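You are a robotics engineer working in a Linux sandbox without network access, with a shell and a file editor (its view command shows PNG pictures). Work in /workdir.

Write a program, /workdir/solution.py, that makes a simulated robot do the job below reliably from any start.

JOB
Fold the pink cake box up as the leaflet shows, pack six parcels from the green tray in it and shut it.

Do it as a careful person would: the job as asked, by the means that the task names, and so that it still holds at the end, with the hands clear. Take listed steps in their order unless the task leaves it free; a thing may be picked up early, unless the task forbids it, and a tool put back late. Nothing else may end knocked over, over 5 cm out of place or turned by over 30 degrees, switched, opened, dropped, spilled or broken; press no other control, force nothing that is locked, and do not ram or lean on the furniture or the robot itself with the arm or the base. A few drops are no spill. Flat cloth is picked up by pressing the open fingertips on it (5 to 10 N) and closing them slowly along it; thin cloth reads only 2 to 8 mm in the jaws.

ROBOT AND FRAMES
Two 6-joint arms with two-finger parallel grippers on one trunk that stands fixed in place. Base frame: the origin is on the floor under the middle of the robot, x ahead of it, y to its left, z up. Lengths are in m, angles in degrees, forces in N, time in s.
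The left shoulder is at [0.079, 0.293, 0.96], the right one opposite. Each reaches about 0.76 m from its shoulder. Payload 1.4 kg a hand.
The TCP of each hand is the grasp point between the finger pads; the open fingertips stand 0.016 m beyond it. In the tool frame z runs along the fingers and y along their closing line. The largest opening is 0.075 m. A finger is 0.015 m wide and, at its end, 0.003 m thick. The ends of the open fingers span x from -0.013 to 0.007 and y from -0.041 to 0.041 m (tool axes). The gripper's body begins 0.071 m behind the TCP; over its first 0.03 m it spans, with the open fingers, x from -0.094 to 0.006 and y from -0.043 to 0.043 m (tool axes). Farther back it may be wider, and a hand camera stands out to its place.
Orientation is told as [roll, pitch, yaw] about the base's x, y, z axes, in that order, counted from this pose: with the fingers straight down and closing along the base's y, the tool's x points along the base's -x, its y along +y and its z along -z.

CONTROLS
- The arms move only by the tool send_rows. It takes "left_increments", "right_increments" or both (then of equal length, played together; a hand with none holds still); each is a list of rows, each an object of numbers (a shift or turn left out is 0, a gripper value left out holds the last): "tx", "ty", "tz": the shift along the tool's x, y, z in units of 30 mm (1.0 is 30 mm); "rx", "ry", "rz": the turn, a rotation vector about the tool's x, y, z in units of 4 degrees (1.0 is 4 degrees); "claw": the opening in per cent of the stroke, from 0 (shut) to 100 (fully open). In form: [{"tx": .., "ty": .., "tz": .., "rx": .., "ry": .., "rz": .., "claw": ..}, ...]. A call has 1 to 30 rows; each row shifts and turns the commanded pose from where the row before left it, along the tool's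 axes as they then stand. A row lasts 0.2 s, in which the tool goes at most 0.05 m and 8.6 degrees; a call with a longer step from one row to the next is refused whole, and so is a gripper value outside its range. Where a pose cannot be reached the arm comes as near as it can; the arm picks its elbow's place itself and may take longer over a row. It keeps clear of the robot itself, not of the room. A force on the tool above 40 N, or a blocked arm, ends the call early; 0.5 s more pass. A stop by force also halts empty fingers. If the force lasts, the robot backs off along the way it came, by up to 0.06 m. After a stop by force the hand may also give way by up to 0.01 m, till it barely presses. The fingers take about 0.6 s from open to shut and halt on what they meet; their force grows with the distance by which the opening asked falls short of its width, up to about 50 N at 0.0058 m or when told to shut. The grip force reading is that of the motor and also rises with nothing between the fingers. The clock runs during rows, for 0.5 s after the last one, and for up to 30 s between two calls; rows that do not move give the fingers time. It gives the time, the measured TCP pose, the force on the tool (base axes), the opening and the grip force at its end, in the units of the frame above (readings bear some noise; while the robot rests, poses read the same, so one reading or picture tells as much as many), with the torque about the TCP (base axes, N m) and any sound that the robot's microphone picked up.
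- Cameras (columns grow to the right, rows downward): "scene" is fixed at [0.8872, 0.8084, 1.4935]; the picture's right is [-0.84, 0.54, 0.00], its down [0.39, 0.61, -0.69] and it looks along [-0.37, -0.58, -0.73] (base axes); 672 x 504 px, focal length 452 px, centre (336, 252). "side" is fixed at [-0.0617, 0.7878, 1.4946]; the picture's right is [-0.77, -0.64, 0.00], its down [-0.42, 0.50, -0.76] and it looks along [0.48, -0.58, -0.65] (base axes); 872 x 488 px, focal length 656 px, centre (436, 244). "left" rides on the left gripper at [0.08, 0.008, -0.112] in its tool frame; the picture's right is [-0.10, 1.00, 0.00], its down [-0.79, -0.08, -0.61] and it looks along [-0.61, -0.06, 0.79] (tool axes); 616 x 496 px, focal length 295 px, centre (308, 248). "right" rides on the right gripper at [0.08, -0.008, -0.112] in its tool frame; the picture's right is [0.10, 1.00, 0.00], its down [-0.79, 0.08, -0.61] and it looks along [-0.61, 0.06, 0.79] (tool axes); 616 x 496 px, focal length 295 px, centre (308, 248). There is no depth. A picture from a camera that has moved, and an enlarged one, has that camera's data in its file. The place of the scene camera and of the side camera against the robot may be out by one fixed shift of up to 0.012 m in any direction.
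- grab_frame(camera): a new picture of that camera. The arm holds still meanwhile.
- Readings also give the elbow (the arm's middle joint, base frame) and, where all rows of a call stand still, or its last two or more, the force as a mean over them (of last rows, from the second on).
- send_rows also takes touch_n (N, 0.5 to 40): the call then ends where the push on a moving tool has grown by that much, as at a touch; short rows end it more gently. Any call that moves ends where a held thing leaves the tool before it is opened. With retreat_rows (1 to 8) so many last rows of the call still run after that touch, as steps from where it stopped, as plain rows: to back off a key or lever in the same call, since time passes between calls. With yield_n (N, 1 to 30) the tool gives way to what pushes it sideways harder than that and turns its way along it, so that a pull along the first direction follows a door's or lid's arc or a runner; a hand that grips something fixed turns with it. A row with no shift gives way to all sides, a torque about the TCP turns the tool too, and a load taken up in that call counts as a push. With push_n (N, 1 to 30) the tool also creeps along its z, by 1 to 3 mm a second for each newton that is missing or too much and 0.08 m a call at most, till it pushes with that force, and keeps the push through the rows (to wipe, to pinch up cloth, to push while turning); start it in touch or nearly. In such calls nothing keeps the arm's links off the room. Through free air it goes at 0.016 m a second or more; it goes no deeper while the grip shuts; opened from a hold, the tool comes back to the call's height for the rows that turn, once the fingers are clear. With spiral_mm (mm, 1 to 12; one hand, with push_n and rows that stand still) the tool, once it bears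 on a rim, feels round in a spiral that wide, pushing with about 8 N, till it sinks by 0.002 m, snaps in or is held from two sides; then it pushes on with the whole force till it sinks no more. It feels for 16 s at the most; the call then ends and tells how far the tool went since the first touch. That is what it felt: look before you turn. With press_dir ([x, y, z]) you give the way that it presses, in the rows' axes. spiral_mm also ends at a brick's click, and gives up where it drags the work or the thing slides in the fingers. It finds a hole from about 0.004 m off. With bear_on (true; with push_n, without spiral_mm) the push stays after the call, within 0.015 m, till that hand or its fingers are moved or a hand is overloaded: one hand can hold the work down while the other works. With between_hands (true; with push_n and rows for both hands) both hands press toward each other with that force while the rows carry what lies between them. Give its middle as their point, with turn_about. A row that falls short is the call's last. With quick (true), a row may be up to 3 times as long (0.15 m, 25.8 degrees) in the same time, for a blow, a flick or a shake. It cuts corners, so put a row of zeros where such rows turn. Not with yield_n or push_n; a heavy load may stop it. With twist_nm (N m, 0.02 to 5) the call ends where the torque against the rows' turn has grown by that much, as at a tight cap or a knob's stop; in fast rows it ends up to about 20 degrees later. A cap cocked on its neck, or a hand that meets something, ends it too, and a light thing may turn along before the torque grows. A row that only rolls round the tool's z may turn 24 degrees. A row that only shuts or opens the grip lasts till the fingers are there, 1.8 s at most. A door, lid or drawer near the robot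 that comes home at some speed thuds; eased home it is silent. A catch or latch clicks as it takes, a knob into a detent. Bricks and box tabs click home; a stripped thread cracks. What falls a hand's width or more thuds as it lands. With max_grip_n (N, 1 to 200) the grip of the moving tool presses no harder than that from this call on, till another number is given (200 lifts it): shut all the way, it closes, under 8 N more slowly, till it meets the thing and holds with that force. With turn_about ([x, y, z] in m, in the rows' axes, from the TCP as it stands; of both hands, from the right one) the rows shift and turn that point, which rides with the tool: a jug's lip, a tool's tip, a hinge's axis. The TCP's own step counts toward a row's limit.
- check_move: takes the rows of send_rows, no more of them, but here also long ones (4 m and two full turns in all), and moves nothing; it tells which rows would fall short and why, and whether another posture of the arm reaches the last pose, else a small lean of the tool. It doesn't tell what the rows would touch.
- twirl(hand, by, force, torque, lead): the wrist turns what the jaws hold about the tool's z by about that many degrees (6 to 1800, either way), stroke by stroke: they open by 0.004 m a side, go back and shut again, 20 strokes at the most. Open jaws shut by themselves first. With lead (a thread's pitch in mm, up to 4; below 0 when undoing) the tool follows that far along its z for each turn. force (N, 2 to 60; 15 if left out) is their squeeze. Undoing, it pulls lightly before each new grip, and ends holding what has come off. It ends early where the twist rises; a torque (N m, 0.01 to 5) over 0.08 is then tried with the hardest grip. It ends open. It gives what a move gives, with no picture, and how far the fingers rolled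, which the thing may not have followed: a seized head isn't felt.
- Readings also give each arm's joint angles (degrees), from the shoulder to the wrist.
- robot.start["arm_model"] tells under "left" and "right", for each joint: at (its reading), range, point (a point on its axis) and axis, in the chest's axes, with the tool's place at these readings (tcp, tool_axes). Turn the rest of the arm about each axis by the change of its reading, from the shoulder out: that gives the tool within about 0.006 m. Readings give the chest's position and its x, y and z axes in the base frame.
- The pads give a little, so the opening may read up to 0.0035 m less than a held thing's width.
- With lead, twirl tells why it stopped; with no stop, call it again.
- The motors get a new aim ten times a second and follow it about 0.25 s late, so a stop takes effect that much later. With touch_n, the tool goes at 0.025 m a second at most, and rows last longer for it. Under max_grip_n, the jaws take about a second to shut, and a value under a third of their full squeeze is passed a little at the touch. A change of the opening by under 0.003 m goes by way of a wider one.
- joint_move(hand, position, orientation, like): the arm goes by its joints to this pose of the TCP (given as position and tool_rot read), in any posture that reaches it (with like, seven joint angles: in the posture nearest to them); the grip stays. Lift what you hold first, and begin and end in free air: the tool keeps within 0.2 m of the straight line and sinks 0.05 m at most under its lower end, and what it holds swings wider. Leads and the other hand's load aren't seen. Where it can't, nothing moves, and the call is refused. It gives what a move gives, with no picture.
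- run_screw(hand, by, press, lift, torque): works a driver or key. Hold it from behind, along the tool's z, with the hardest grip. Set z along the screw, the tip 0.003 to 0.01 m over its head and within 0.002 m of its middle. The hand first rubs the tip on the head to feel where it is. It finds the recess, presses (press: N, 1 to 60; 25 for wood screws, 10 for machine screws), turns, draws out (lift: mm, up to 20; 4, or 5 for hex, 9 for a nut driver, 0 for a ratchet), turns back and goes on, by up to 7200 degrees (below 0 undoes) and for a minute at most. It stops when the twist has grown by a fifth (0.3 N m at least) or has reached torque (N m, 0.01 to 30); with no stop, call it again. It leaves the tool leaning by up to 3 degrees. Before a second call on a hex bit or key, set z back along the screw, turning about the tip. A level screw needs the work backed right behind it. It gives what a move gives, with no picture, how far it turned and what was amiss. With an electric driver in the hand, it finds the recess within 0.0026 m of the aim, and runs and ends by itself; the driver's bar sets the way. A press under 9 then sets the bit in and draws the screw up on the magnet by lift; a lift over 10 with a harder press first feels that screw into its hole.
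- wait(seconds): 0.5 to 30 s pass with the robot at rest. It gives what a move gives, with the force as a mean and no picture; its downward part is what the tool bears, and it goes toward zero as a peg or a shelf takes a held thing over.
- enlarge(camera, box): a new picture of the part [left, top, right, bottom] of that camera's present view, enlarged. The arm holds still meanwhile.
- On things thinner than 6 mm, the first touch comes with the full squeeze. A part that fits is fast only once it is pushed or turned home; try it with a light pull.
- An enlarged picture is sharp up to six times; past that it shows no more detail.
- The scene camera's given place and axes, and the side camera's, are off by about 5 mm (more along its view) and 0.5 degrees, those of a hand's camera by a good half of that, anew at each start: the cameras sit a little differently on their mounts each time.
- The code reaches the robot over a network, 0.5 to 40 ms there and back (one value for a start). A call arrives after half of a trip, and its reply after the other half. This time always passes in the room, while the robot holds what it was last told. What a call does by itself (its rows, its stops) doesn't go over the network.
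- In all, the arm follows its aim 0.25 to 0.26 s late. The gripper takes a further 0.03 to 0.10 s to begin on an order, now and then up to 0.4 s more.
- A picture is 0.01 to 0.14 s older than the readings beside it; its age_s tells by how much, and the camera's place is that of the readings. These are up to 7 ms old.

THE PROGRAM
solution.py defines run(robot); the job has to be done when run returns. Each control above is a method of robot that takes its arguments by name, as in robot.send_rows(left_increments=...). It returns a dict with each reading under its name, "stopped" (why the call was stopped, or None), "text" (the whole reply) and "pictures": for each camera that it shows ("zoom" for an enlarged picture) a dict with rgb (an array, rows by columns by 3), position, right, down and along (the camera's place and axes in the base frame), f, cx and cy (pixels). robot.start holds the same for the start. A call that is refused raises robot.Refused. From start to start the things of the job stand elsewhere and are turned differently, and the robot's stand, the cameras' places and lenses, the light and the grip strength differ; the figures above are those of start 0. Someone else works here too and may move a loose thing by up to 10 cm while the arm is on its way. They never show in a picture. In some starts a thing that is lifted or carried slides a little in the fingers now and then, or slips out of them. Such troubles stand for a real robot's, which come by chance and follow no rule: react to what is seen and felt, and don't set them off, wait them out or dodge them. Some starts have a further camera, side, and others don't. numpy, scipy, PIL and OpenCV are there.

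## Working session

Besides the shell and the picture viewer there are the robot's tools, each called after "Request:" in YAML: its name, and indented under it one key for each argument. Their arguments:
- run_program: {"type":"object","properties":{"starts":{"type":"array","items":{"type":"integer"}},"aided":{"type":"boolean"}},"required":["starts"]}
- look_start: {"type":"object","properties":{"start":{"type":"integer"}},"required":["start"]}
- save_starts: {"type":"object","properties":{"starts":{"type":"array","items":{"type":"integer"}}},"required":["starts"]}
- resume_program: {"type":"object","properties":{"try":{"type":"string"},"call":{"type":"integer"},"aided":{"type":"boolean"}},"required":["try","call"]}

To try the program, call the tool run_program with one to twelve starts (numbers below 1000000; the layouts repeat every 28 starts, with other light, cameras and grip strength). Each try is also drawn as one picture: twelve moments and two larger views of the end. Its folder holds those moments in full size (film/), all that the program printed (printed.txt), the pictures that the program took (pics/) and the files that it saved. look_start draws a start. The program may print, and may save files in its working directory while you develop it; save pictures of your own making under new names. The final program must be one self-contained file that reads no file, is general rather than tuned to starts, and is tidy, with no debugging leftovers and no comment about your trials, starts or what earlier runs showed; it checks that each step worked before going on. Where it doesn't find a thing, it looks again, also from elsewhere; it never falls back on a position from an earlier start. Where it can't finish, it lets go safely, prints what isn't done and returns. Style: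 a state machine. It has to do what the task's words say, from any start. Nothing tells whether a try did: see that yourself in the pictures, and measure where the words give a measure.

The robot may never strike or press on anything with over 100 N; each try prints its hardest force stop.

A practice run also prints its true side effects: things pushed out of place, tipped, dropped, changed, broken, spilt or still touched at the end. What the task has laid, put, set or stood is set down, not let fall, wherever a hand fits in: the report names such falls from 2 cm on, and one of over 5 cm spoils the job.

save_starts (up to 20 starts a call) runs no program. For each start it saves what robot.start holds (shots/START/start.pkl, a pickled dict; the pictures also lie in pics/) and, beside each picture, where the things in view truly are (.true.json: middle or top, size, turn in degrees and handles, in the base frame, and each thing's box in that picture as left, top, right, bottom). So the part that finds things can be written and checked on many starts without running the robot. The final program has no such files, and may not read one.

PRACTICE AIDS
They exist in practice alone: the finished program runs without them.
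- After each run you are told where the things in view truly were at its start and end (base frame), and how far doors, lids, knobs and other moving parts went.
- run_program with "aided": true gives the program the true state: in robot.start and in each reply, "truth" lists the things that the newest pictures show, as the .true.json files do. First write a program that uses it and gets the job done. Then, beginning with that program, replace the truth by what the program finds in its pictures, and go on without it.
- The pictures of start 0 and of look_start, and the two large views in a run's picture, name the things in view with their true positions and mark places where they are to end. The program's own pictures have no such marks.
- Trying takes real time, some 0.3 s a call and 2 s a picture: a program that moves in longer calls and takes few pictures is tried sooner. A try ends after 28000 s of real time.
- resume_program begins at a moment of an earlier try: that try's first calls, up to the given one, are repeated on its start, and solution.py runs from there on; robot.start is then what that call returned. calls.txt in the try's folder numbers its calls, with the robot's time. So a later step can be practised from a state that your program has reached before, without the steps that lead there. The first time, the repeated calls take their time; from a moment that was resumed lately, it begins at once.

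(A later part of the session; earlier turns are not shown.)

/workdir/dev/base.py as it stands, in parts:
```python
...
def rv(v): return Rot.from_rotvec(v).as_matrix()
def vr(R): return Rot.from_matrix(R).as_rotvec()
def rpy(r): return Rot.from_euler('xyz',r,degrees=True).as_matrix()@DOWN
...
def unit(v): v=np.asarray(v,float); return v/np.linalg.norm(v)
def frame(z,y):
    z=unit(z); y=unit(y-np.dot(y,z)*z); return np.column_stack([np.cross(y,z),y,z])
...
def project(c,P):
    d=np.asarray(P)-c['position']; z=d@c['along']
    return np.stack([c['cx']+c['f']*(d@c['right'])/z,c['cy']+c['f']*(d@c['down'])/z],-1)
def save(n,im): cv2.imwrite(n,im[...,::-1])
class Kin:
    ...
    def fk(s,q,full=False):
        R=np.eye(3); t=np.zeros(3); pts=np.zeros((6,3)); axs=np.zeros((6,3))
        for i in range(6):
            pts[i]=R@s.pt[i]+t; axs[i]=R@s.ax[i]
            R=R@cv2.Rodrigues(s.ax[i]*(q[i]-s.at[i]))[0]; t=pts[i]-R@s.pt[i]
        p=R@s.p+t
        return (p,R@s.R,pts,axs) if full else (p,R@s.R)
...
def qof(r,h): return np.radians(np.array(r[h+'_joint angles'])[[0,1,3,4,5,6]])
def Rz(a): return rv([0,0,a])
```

```bash
cd /workdir
cat > dev/model.py <<'E'

# ---------------------------------------------------------------- the box
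CARD = 0.003


def _mirror(outline):
    return [(-x, y) for x, y in outline[::-1]]


def _both(half):
    return half + _mirror(half)


def _panels():
    """name -> (parent, a point of the hinge, outward direction, outline); flat, in mm."""
    side = [(94.55, -83.2), (143.6, -83.2), (143.6, 83.2), (94.55, 83.2)]
    front_ear = [(97.5, -142), (131.7, -142), (141.7, -122.5), (141.7, -83.2), (97.5, -83.2)]
    back_ear = [(97.5, 83.2), (141.7, 83.2), (141.7, 119.7), (132, 139), (97.5, 139)]
    wing = [(90, 142), (99.5, 144.6), (107, 150), (114.8, 158.7), (123, 172), (131, 187),
            (131, 275), (90, 290.5)]
    panels = {
        'floor': (None, (0, 0), (0, 1), _both([(94.55, -86.6), (94.55, 86.6)])),
        'front': ('floor', (0, -86.6), (0, -1), _both([(96, -135.7), (96, -91), (94.55, -86.6)])),
        'rim': ('front', (0, -135.7), (0, -1), _both([(92, -142.3), (92, -135.7)])),
        'inner': ('rim', (0, -142.3), (0, -1),
                  _both([(34.6, -188), (36, -191), (68, -191), (69.3, -188), (89.2, -188), (91.7, -142.3)])),
        'back': ('floor', (0, 86.6), (0, 1), _both([(94.5, 86.6), (94.5, 136)])),
        'lid': ('back', (0, 136), (0, 1), _both([(90.3, 136), (90.3, 298)])),
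        'tuck': ('lid', (0, 298), (0, 1), _both([(85.3, 298), (74, 338)])),
    }
    for name, sign, flip in (('far', 1, list), ('near', -1, _mirror)):
        panels[name] = ('floor', (sign * 94.55, 0), (sign, 0), flip(side))
        panels[name + ' front ear'] = (name, (0, -83.2), (0, -1), flip(front_ear))
        panels[name + ' back ear'] = (name, (0, 83.2), (0, 1), flip(back_ear))
        panels[name + ' wing'] = ('lid', (sign * 90, 0), (sign, 0), flip(wing))
    return {name: (parent, np.array([*hinge, 0]) / 1000, np.array([*out, 0.]), np.array(outline) / 1000)
            for name, (parent, hinge, out, outline) in panels.items()}


PANELS = _panels()
SLOTS = [np.array(o) / 1000 for s in ([(33.8, -81.8), (33.8, -77.1), (70.3, -77.1), (70.3, -81.8)],)
         for o in (s, _mirror(s))]


def inside(outline, points):
    """Which of the points lie within the polygon."""
    x, y = points[:, 0, None], points[:, 1, None]
    (x0, y0), (x1, y1) = outline.T, np.roll(outline, -1, 0).T
    crosses = ((y0 > y) != (y1 > y)) & (x < x0 + (y - y0) * (x1 - x0) / (y1 - y0 + 1e-12))
    return crosses.sum(1) % 2 == 1


def _edge_samples(spacing=0.004):
    """Points along the cut edges: their panel, place and outward normal in the flat blank."""
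    owner, place, normal = [], [], []
    for index, (name, (_, _, _, outline)) in enumerate(PANELS.items()):
        for loop in [outline] + (SLOTS if name == 'floor' else []):
            for a, b in zip(loop, np.roll(loop, -1, 0)):
                count = int(np.linalg.norm(b - a) / spacing)
                out = unit([(b - a)[1], (a - b)[0]])
                for t in (np.arange(count) + 0.5) / max(count, 1):
                    point = a + t * (b - a)
                    beyond = (point + 0.0008 * out)[None]
                    if loop is not outline or not any(inside(p[3], beyond)[0] for p in PANELS.values()):
                        owner.append(index), place.append([*point, 0]), normal.append([*out, 0])
    return np.array(owner), np.array(place), np.array(normal)


EDGE_OWNER, EDGE_PLACE, EDGE_NORMAL = _edge_samples()


def panel_frames(angles):
    """Turn and shift of each panel from the flat blank to the box's frame."""
    frames = {}
    for name, (parent, hinge, out, _) in PANELS.items():
        if parent is None:
            frames[name] = np.eye(3), np.zeros(3)
            continue
        turn, shift = frames[parent]
        fold = turn @ cv2.Rodrigues(np.array([out[1], -out[0], 0]) * np.radians(angles.get(name, 0.)))[0]
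        frames[name] = fold, turn @ hinge + shift - fold @ hinge
    return frames
E
cat > dev/fit0.py <<'E'
import sys; sys.path.insert(0,'/workdir/dev')
from base import *
exec(open('/workdir/dev/model.py').read())
def camR(c): 
    u,_,v=np.linalg.svd(np.column_stack([c['right'],c['down'],c['along']])); return u@v
def proj(c,p,R,P):
    d=(P-p)@R; return np.array([c['cx'],c['cy']])+c['f']*d[:,:2]/np.maximum(d[:,2:],1e-3),d[:,2]
def samp(im,uv): return cv2.remap(im,(uv[...,0]-.5).astype('f4'),(uv[...,1]-.5).astype('f4'),cv2.INTER_LINEAR,borderMode=cv2.BORDER_REPLICATE)
def fitcam(c,P,N,mask,p=None,R=None):
    im=c['rgb'].astype('f4'); H,W=mask.shape
    s=np.clip(np.log((im[...,2]+25)/(im[...,1]+25)),-.3,.08); blue=cv2.GaussianBlur(np.log(im[...,2]+25),(0,0),0.7)
    if p is None: p,R=c['position'].copy(),camR(c)
    p0,R0=p,R
    def geo(p,R):
        uv,z=proj(c,p,R,P); T=np.cross([0,0,1],N); t=proj(c,p,R,P+1e-4*T)[0]-uv; o=proj(c,p,R,P+1e-4*N)[0]-uv
        n=np.stack([t[:,1],-t[:,0]],1); n/=np.linalg.norm(n,axis=1)[:,None]+1e-12; n*=np.sign((n*o).sum(1))[:,None]
        ok=(z>0.03)&(uv[:,0]>3)&(uv[:,0]<W-3)&(uv[:,1]>3)&(uv[:,1]<H-3)
        ok[ok]=~mask[uv[ok,1].astype(int),uv[ok,0].astype(int)]
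        return uv,n,ok
    sb=cv2.GaussianBlur(s,(0,0),2.5); best=-9
    for a in np.radians(np.arange(-7,7.1,1)):
        for b_ in np.radians(np.arange(-7,7.1,1)):
          for g in np.radians([-3,0,3]):
            Rr=R0@rv([a,b_,g]); uv,n,ok=geo(p,Rr)
            if ok.sum()<20: continue
            sc=(samp(sb,(uv-4*n)[ok][None])-samp(sb,(uv+4*n)[ok][None])).sum()/(ok.sum()+30)
            if sc>best: best,R=sc,Rr
    for rad,img in [(14,sb)]*3+[(8,sb)]*3+[(5,blue)]*3+[(3,blue)]*4:
        uv,n,ok=geo(p,R)
        if ok.sum()<20: return None
        ts=np.arange(-rad,rad+.1,.5); pr=samp(img,uv[ok][:,None]+ts[:,None]*n[ok][:,None])
        g=pr[:,:-2]-pr[:,2:]; k=np.clip((g*np.exp(-.5*(ts[1:-1]/rad)**2)).argmax(1),1,g.shape[1]-2); i=np.arange(len(k))
        den=g[i,k-1]-2*g[i,k]+g[i,k+1]; off=ts[1:-1][k]+.5*np.clip(.5*(g[i,k-1]-g[i,k+1])/np.minimum(den,-1e-9),-1,1)
        w0=np.clip(g[i,k]/(0.02 if img is sb else 0.05),0,1)
        J=np.stack([((proj(c,p+d[:3],R@rv(d[3:]),P[ok])[0]-uv[ok])*n[ok]).sum(1)/1e-5 for d in np.eye(6)*1e-5],1)
        x=np.zeros(6); pri=np.diag([1/.01**2]*3+[1/.06**2]*3)*(rad/3)**2; cur=np.r_[p-p0,vr(R0.T@R)]
        for it in range(6):
            res=off-J@x; w=w0/(1+(res/(rad/4))**2)**2
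            A=J.T@(J*w[:,None])+pri; x=np.linalg.solve(A,J.T@(w*off)-pri@cur)
        p=p+x[:3]; R=R@rv(x[3:])
    good=(np.abs(res)<1)&(w0>.5)
    return p,R,good.sum(),ok.sum(),np.sqrt(np.mean(res[good]**2)) if good.any() else 9,A,geo(p,R)
E
cat > dev/a1.py <<'E'
exec(open('/workdir/dev/fit0.py').read())
np.set_printoptions(suppress=True,linewidth=200)
for run in sys.argv[1:]:
    st,data,side=pickle.load(open(f'runs/{run}/d.pkl','rb'))
    box=[t for t in st['truth'] if t['name']=='pink cake box'][0]
    C=np.array([*box['centre'][:2],0.723]); B=Rz(np.radians(box['yaw']))
    P=C+EDGE_PLACE@B.T; N=EDGE_NORMAL@B.T; out=[]; ims=[]
    masks={}
    for h in('left','right'):
        m=np.percentile(np.stack([d[3]['rgb'].max(2) for d in data if d[0]==h]),85,axis=0)<125
        m[:200]=0; masks[h]=cv2.dilate(cv2.morphologyEx(m.astype('u1'),cv2.MORPH_OPEN,np.ones((3,3))),np.ones((9,9)))>0
    for i,(h,cmd,r,pic) in enumerate(data):
        f=fitcam(pic,P,N,masks[h])
        if f is None: continue
        p,R,g,n,rms,A,(uv,nn,ok)=f
        tp,tR=np.array(r[h+'_position']),rpy(r[h+'_tool_rot']); D=R@camR(pic).T
        tip=p+D@(tp-pic['position'])
        if i%4==0: print(i,h[0],g,n,round(rms,2),'tcp',((tip-tp)*1e3).round(1),'rot',np.degrees(vr(D)).round(1),'tool',np.degrees(vr(D)@tR).round(1),np.degrees(qof(r,h)).round(0))
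        out.append((h,r,cmd,{k:v for k,v in pic.items() if k!='rgb'},p,R,g,n,A))
        if i%9==0:
            im=pic['rgb'].copy()
            for u in uv[ok]: cv2.circle(im,(int(u[0]),int(u[1])),1,(0,0,255),-1)
            ims.append(im)
    pickle.dump((st['arm_model'],out),open(f'runs/{run}/fit.pkl','wb'))
    save('pics/g.png',np.vstack([np.hstack(ims[:3]),np.hstack(ims[3:6])]))
E
time python3 dev/a1.py 007_start4 007_start18
```

```text
0 l 50 100 0.29 tcp [-0.8 -4.6 -1.3] rot [ 0.5 -3.5  1.2] tool [-1.7 -2.  -2.6] [ 21.  49.  89.  41. 123.   0.]
4 l 230 284 0.36 tcp [-2.7 -4.8 -3.4] rot [-1.3 -3.9  0.3] tool [-0.8 -2.9 -2.7] [ 42.  38.  91.  56. 129.  15.]
8 l 149 189 0.39 tcp [-1.  -5.   1.6] rot [-0.3 -2.8  1. ] tool [-2.8  0.1 -1. ] [ 36.  48.  90.  26. 101. -56.]
12 l 160 167 0.35 tcp [-3.1 -3.2 -0.7] rot [-1.4 -3.4  0.4] tool [-2.2 -1.7 -2.5] [ 45.  67.  57.  51. 132. -20.]
16 l 148 186 0.37 tcp [-1.1 -5.  -1.6] rot [-0.5 -3.1  1.2] tool [-2.8 -0.5 -1.7] [ 52.  45.  95.  35. 107. -30.]
20 l 320 361 0.38 tcp [-2.7 -4.2  3.8] rot [-1.6 -3.7  0.4] tool [-1.2  2.9 -2.6] [  54.   36.  113.   29.  133. -117.]
24 l 296 348 0.37 tcp [-4.7 -4.2 -9.5] rot [-2.6 -3.8 -0.1] tool [-2.7  0.2 -3.6] [ 72.  40.  95.  87. 129. -42.]
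28 l 294 350 0.35 tcp [ -5.5  -4.4 -10.2] rot [-2.6 -3.8 -0.2] tool [-2.9  0.2 -3.6] [ 73.  39.  94.  87. 128. -42.]
32 l 343 353 0.31 tcp [-5.2 -4.4 -9.8] rot [-2.6 -3.8 -0. ] tool [-2.8  0.2 -3.7] [ 73.  38.  94.  87. 128. -42.]
36 r 165 172 0.37 tcp [0.3 3.4 3.2] rot [-1.8  0.9  3.8] tool [ 0.1  1.6 -4. ] [ 24.   1. 118.  57.  93. -32.]
40 r 168 175 0.37 tcp [0.3 4.2 2.6] rot [-1.9  0.9  4. ] tool [ 0.1  1.7 -4.1] [ 24.   0. 117.  58.  93. -32.]
44 r 385 387 0.31 tcp [1.1 4.3 0.5] rot [-0.6 -2.6  1.8] tool [-0.3  0.4 -3.1] [-35.  16. 104.  87.  32. -22.]
48 r 383 385 0.31 tcp [1.2 5.5 0.7] rot [-0.6 -2.5  2.1] tool [-0.2  0.7 -3.3] [-36.  16. 103.  88.  32. -23.]
52 r 373 374 0.29 tcp [1.3 5.8 0.1] rot [-0.6 -2.5  2.1] tool [-0.3  0.7 -3.2] [-36.  15. 103.  88.  32. -23.]
56 r 369 373 0.3 tcp [ 1.1  5.9 -0.3] rot [-0.6 -2.5  2.1] tool [-0.3  0.7 -3.3] [-37.  15. 103.  88.  32. -23.]
60 r 368 371 0.32 tcp [ 1.5  6.  -0.7] rot [-0.6 -2.5  2.2] tool [-0.4  0.7 -3.3] [-38.  14. 103.  88.  33. -23.]
64 r 368 370 0.3 tcp [ 1.3  6.1 -0.3] rot [-0.6 -2.5  2.2] tool [-0.3  0.7 -3.3] [-38.  14. 104.  88.  33. -23.]
68 r 364 367 0.3 tcp [ 1.3  5.5 -0.4] rot [-0.6 -2.4  2.1] tool [-0.3  0.7 -3.2] [-38.  13. 103.  88.  33. -22.]
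0 l 95 107 0.23 tcp [-3.9 -0.8  2.7] rot [ 0.5 -0.4  0.8] tool [-0.7  0.1 -0.8] [  8.  34. 118.  19. 122.   0.]
4 l 200 240 0.28 tcp [-1.   2.7  3. ] rot [2.1 0.6 1.9] tool [-2.2  0.1 -1.9] [26. 48. 64. 69. 90. 40.]
8 l 344 356 0.34 tcp [-3.3 -0.1  4.9] rot [1.2 1.8 1.7] tool [-0.6  1.9 -1.9] [ -2.  29.  98.  50.  80. -24.]
12 l 168 201 0.29 tcp [-1.9 -2.   2.7] rot [1.1 1.9 1.7] tool [-1.8 -0.6 -1.9] [ -4.  29. 109.  36.  77.  64.]
16 l 191 200 0.28 tcp [2.7 3.1 4.5] rot [3.  0.4 1. ] tool [-2.2  1.1 -2. ] [31. 50. 73. 70. 74.  7.]
20 l 227 235 0.32 tcp [6.8 6.  5.7] rot [ 2.3 -0.3  1.5] tool [ 1.1  1.8 -1.8] [ 47.  54.  57.  82.  92. -73.]
24 l 126 134 0.33 tcp [-0.6  0.6 -0.5] rot [0.  2.7 1.9] tool [-1.6 -0.8 -2.7] [-13.  36. 130. -12.  54.  68.]
28 l 248 263 0.36 tcp [0.3 4.9 4.6] rot [2.2 0.4 1.7] tool [-1.7  1.5 -1.7] [37. 39. 90. 51. 92.  8.]
32 l 332 371 0.41 tcp [-1.2  3.6 -0.7] rot [1.2 0.9 2.1] tool [-1.9 -1.  -1.5] [ 29.   9. 136.   9.  98.  75.]
36 r 192 224 0.37 tcp [-1.8 -2.  -2.3] rot [-0.7  0.6 -1.8] tool [0.6 0.4 1.8] [46. 60. 63. 58. 84. 56.]
40 r 255 318 0.34 tcp [ -1.6 -10.   -7.6] rot [-0.9  2.2 -0.7] tool [-1.5  1.3  1.5] [ 59.  33. 116.  -4.  87. -28.]
44 r 350 410 0.34 tcp [ 2.1 -7.2 -9.3] rot [-0.6  2.  -0.9] tool [-1.8 -0.4  1.4] [ 56.   6. 123.   7.  96. -94.]
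48 r 298 320 0.37 tcp [-3.  -6.6 -4.4] rot [-1.2  2.  -1.3] tool [-1.4  0.6  2.2] [ 39.  41.  40.  87.  65. -65.]
52 r 289 324 0.35 tcp [-4.4 -6.  -5.9] rot [-1.   2.1 -1.4] tool [-1.4  0.5  2.4] [ 37.  33.  47.  88.  64. -66.]
56 r 287 324 0.37 tcp [-4.3 -5.4 -5.7] rot [-1.1  2.1 -1.4] tool [-1.4  0.5  2.3] [ 36.  30.  49.  88.  64. -66.]
60 r 281 324 0.34 tcp [-4.6 -5.1 -6.3] rot [-0.9  2.2 -1.4] tool [-1.4  0.4  2.3] [ 35.  24.  55.  88.  64. -66.]
64 r 280 326 0.4 tcp [-3.6 -5.4 -5.4] rot [-0.9  2.3 -1.3] tool [-1.5  0.4  2.3] [ 34.  22.  56.  88.  64. -67.]
68 r 286 326 0.39 tcp [-4.9 -4.8 -5.8] rot [-0.8  2.2 -1.3] tool [-1.4  0.4  2.3] [ 33.  21.  56.  88.  64. -67.]
real	0m18.705s
user	0m18.752s
sys	0m0.148s
```

View /workdir/pics/g.png

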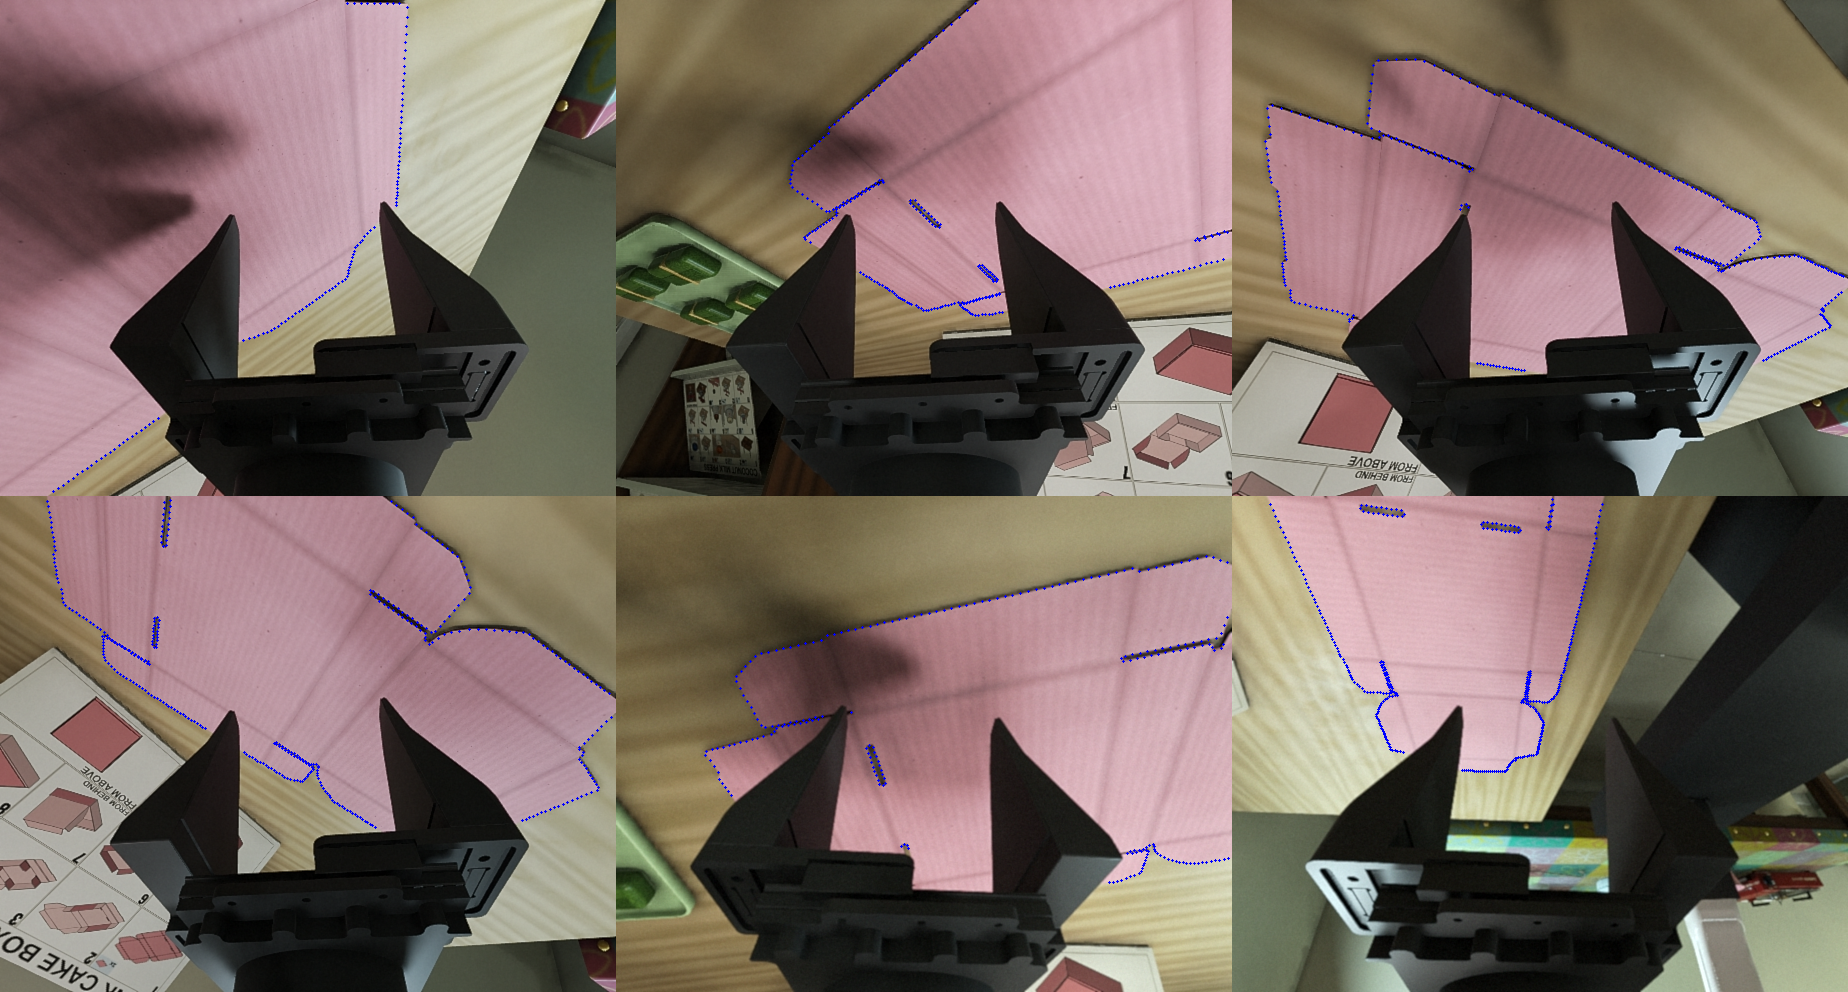

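```bash
cd /workdir; cat > dev/a2.py <<'E'
import sys; sys.path.insert(0,'/workdir/dev')
from base import *
from scipy.optimize import least_squares
np.set_printoptions(suppress=True,linewidth=200,precision=2)
def camR(c): 
    u,_,v=np.linalg.svd(np.column_stack([c['right'],c['down'],c['along']])); return u@v
def grav(K,q):
    p,R,pts,axs=K.fk(q,True)
    ms=[(1.5,(pts[1]+pts[2])/2,2),(1.0,(pts[2]+pts[3])/2,3),(0.45,pts[4],4),(0.4,pts[5],5),(0.7,p+R@[-.04,0,-.1],6)]
    return np.array([sum(m*np.cross(c-pts[j],[0,0,-9.81])@axs[j] for m,c,k in ms if j<k) for j in range(6)])
for run,h in (('007_start4','left'),('007_start18','left'),('007_start18','right')):
    am,out=pickle.load(open(f'runs/{run}/fit.pkl','rb')); K=Kin(am[h])
    D=[o for o in out if o[0]==h and o[6]>90 and o[6]>0.7*o[7]]
    for model in ('off','off+grav','off+grav+base','off+grav+scale'):
        def errs(x):
            E=[]
            for _,r,cmd,pic,p,R,g,n,A in D:
                q=qof(r,h); f,F=K.fk(q)
                dq=x[:6]+('grav' in model)*x[6:12]*r.setdefault('g',grav(K,q))+('scale' in model)*x[21:27]*(q-K.at)
                t,T=K.fk(q+dq); Dr=T@F.T
                tp=np.array(r[h+'_position'])
                cp=tp+(t-f)+Dr@(pic['position']-tp)+T@x[12:15]; cR=Dr@camR(pic)@rv(x[15:18])
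                W=Rz(x[20]); c0=np.array([.45,.1,0])
                if 'base' in model: W=W@rv([x[21],x[22],0])
                cp=c0+W@(cp-c0)+[x[18],x[19],x[23]*('base' in model)]; cR=W@cR
                e=np.r_[cp-p,vr(R.T@cR)]
                E.append((e,A,cp-p+(cR@R.T-np.eye(3))@(tp-pic['position'])))
            return E
        sig=np.r_[[.05]*6,[.01]*6,[.003]*3,[.006]*3,.001,.001,.007,[.02]*6]
        def res(x):
            return np.r_[np.concatenate([np.linalg.cholesky(np.linalg.inv(np.linalg.inv(A)*.5+np.diag([.0004**2]*3+[.002**2]*3))).T@e for e,A,_ in errs(x)]),x/sig]
        s=least_squares(res,np.zeros(27),x_scale=sig,loss='soft_l1',max_nfev=15); x=s.x; E=errs(x)
        print(run,h,model,len(D),'cost',round(s.cost),'tip rms',np.sqrt(np.mean([e[2]**2 for e in E],0))*1e3,'rot',np.degrees(np.sqrt(np.mean([e[0][3:]**2 for e in E],0))))
        if model=='off+grav' or model=='off': print('   off',np.degrees(x[:6]),'comp deg/Nm',np.degrees(x[6:12]),'cam',x[12:15]*1e3,np.degrees(x[15:18]),'box',x[18:20]*1e3,np.degrees(x[20]))
print(np.array([d[1]['g'] for d in D[:3]]))
E
time python3 dev/a2.py
```

```text
007_start4 left off 34 cost 361 tip rms [1.85 1.38 1.98] rot [0.36 0.21 0.54]
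   off [ 1.18 -1.23  3.26 -5.07  1.94  1.38] comp deg/Nm [-0. -0. -0.  0. -0. -0.] cam [-0.6   0.47 -0.58] [ 0.38 -0.23 -0.21] box [-3.29  0.7 ] 0.57537361832769
007_start4 left off+grav 34 cost 327 tip rms [1.71 1.37 1.83] rot [0.38 0.19 0.46]
   off [ 0.9  -1.01  3.88 -4.46  2.02  1.27] comp deg/Nm [-0.    0.01 -0.38  0.57  0.68 -0.19] cam [0.22 0.67 1.12] [ 0.55 -0.29 -0.25] box [-6.48 -0.24] 0.41591712442231904
007_start4 left off+grav+base 34 cost 108 tip rms [0.66 0.71 0.7 ] rot [0.18 0.18 0.09]
007_start4 left off+grav+scale 34 cost 251 tip rms [1.44 0.87 1.55] rot [0.33 0.22 0.31]
007_start18 left off 36 cost 179 tip rms [0.93 1.14 0.82] rot [0.32 0.19 0.19]
   off [ 0.42 -0.11  0.74  0.91  1.37  1.9 ] comp deg/Nm [ 0.  0.  0. -0.  0. -0.] cam [ 1.29  0.84 -5.52] [-0.08  0.02 -0.04] box [ 8.12 -0.99] 0.19785628265179922
007_start18 left off+grav 36 cost 143 tip rms [0.66 1.12 0.8 ] rot [0.29 0.18 0.15]
   off [ 0.43 -0.34 -0.02  0.96  1.4   1.86] comp deg/Nm [0.   0.01 0.16 0.38 0.86 0.07] cam [ 1.28  0.6  -4.64] [ 0.05 -0.02 -0.06] box [ 7.96 -0.73] 0.24979992800889586
007_start18 left off+grav+base 36 cost 119 tip rms [0.67 1.02 0.66] rot [0.25 0.15 0.14]
007_start18 left off+grav+scale 36 cost 139 tip rms [0.63 1.1  0.75] rot [0.29 0.18 0.15]
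007_start18 right off 36 cost 88 tip rms [0.73 0.99 0.54] rot [0.19 0.17 0.12]
   off [-0.42 -0.32  0.56  1.26 -0.12  1.52] comp deg/Nm [ 0.  0. -0.  0. -0.  0.] cam [1.48 0.2  3.94] [-0.02  0.2   0.15] box [1.52 0.84] 0.2927718553420124
007_start18 right off+grav 36 cost 74 tip rms [0.68 0.84 0.53] rot [0.11 0.12 0.13]
   off [-0.29 -1.11  1.07  0.98 -0.13  1.69] comp deg/Nm [ 0.    0.04 -0.03  0.49  0.71 -0.18] cam [ 2.07 -0.15  5.24] [-0.09  0.22  0.2 ] box [2.79 1.38] 0.34377156834428935
007_start18 right off+grav+base 36 cost 56 tip rms [0.61 0.55 0.55] rot [0.09 0.1  0.1 ]
007_start18 right off+grav+scale 36 cost 66 tip rms [0.6  0.76 0.45] rot [0.11 0.12 0.11]
[[ 0.   12.29  4.93  0.13  0.08 -0.  ]
 [ 0.   10.14  4.7   0.36 -0.09  0.  ]
 [ 0.   12.84  5.04 -0.01  0.09 -0.01]]
real	1m44.101s
user	1m44.193s
sys	0m0.052s
```

```bash
cd /workdir
python3 - <<'E'
import pickle,numpy as np,cv2,sys
sys.path.insert(0,'dev')
from base import *
ims=[]
for run,h in (('007_start4','left'),('007_start18','left'),('007_start18','right')):
    st,data,side=pickle.load(open(f'runs/{run}/d.pkl','rb'))
    D=[d for d in data if d[0]==h]
    m=np.percentile(np.stack([d[3]['rgb'][...,1] for d in D]),85,axis=0).astype('u1')
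    r,pic=D[0][2],D[0][3]; p,R=np.array(r[h+'_position']),rpy(r[h+'_tool_rot'])
    print(h,(pic['position']-p)@R,pic['right']@R,pic['down']@R,pic['along']@R,pic['f'],r[h+'_grip_width'])
    k=4; im=cv2.cvtColor(cv2.resize(m[190:290,190:430],None,fx=k,fy=k,interpolation=cv2.INTER_CUBIC),cv2.COLOR_GRAY2RGB)
    for x in(-.013,0,.007):
      for y in(-.0405,-.0375,.0375,.0405):
        for z in (0,.016):
          u=(project(pic,p+R@[x,y,z])-[190,190])*k; cv2.circle(im,(int(u[0]),int(u[1])),2,(255,0,0) if z else (0,200,0),-1)
    ims.append(im)
st,data,side=pickle.load(open('runs/007_start18/d.pkl','rb'))
z,(p,R)=side
s=0.0003
X,Z=np.meshgrid(np.arange(-0.14,0.12,s),np.arange(-0.32,0.04,s)[:1200])
P=p+np.stack([X,0*X,Z],-1)@R.T
uv=project(z,P).astype('f4')
im=cv2.remap(z['rgb'],uv[...,0],uv[...,1],cv2.INTER_LINEAR)
im=(255*(im/255.)**0.55).astype('u1')
for x in np.arange(-0.14,0.12,0.02):
  for zz in np.arange(-0.32,0.04,0.02): cv2.circle(im,(int((x+.14)/s),int((zz+.32)/s)),4 if abs(x)+abs(zz)<1e-6 else 2,(255,0,0),-1)
save('pics/g.png',np.hstack([np.vstack(ims),im]))
print({pickle.load(open(f'shots/{i}/start.pkl','rb'))['pictures']['left']['f'] for i in range(28)},{pickle.load(open(f'shots/{i}/start.pkl','rb'))['pictures']['left']['rgb'].shape for i in range(28)})
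E
```

```text
left [ 0.08019583  0.00838138 -0.11167193] [-9.81263485e-02  9.95146178e-01  1.84452609e-04] [-0.78728152 -0.0776396  -0.61170952] [-0.60873709 -0.06014288  0.79108903] 294.8 0.0751
left [ 0.08006108  0.00840164 -0.11135477] [-0.0981571   0.99521832  0.00108796] [-0.78600968 -0.07694158 -0.61345213] [-0.61041754 -0.0610499   0.78977972] 294.8 0.0749
right [ 0.0802823  -0.00848083 -0.11150384] [9.54704738e-02 9.95429055e-01 3.52721516e-04] [-0.787404    0.07577229 -0.61190463] [-0.60916754  0.05816403  0.79094786] 294.8 0.0749
{294.8} {(496, 616, 3)}
```

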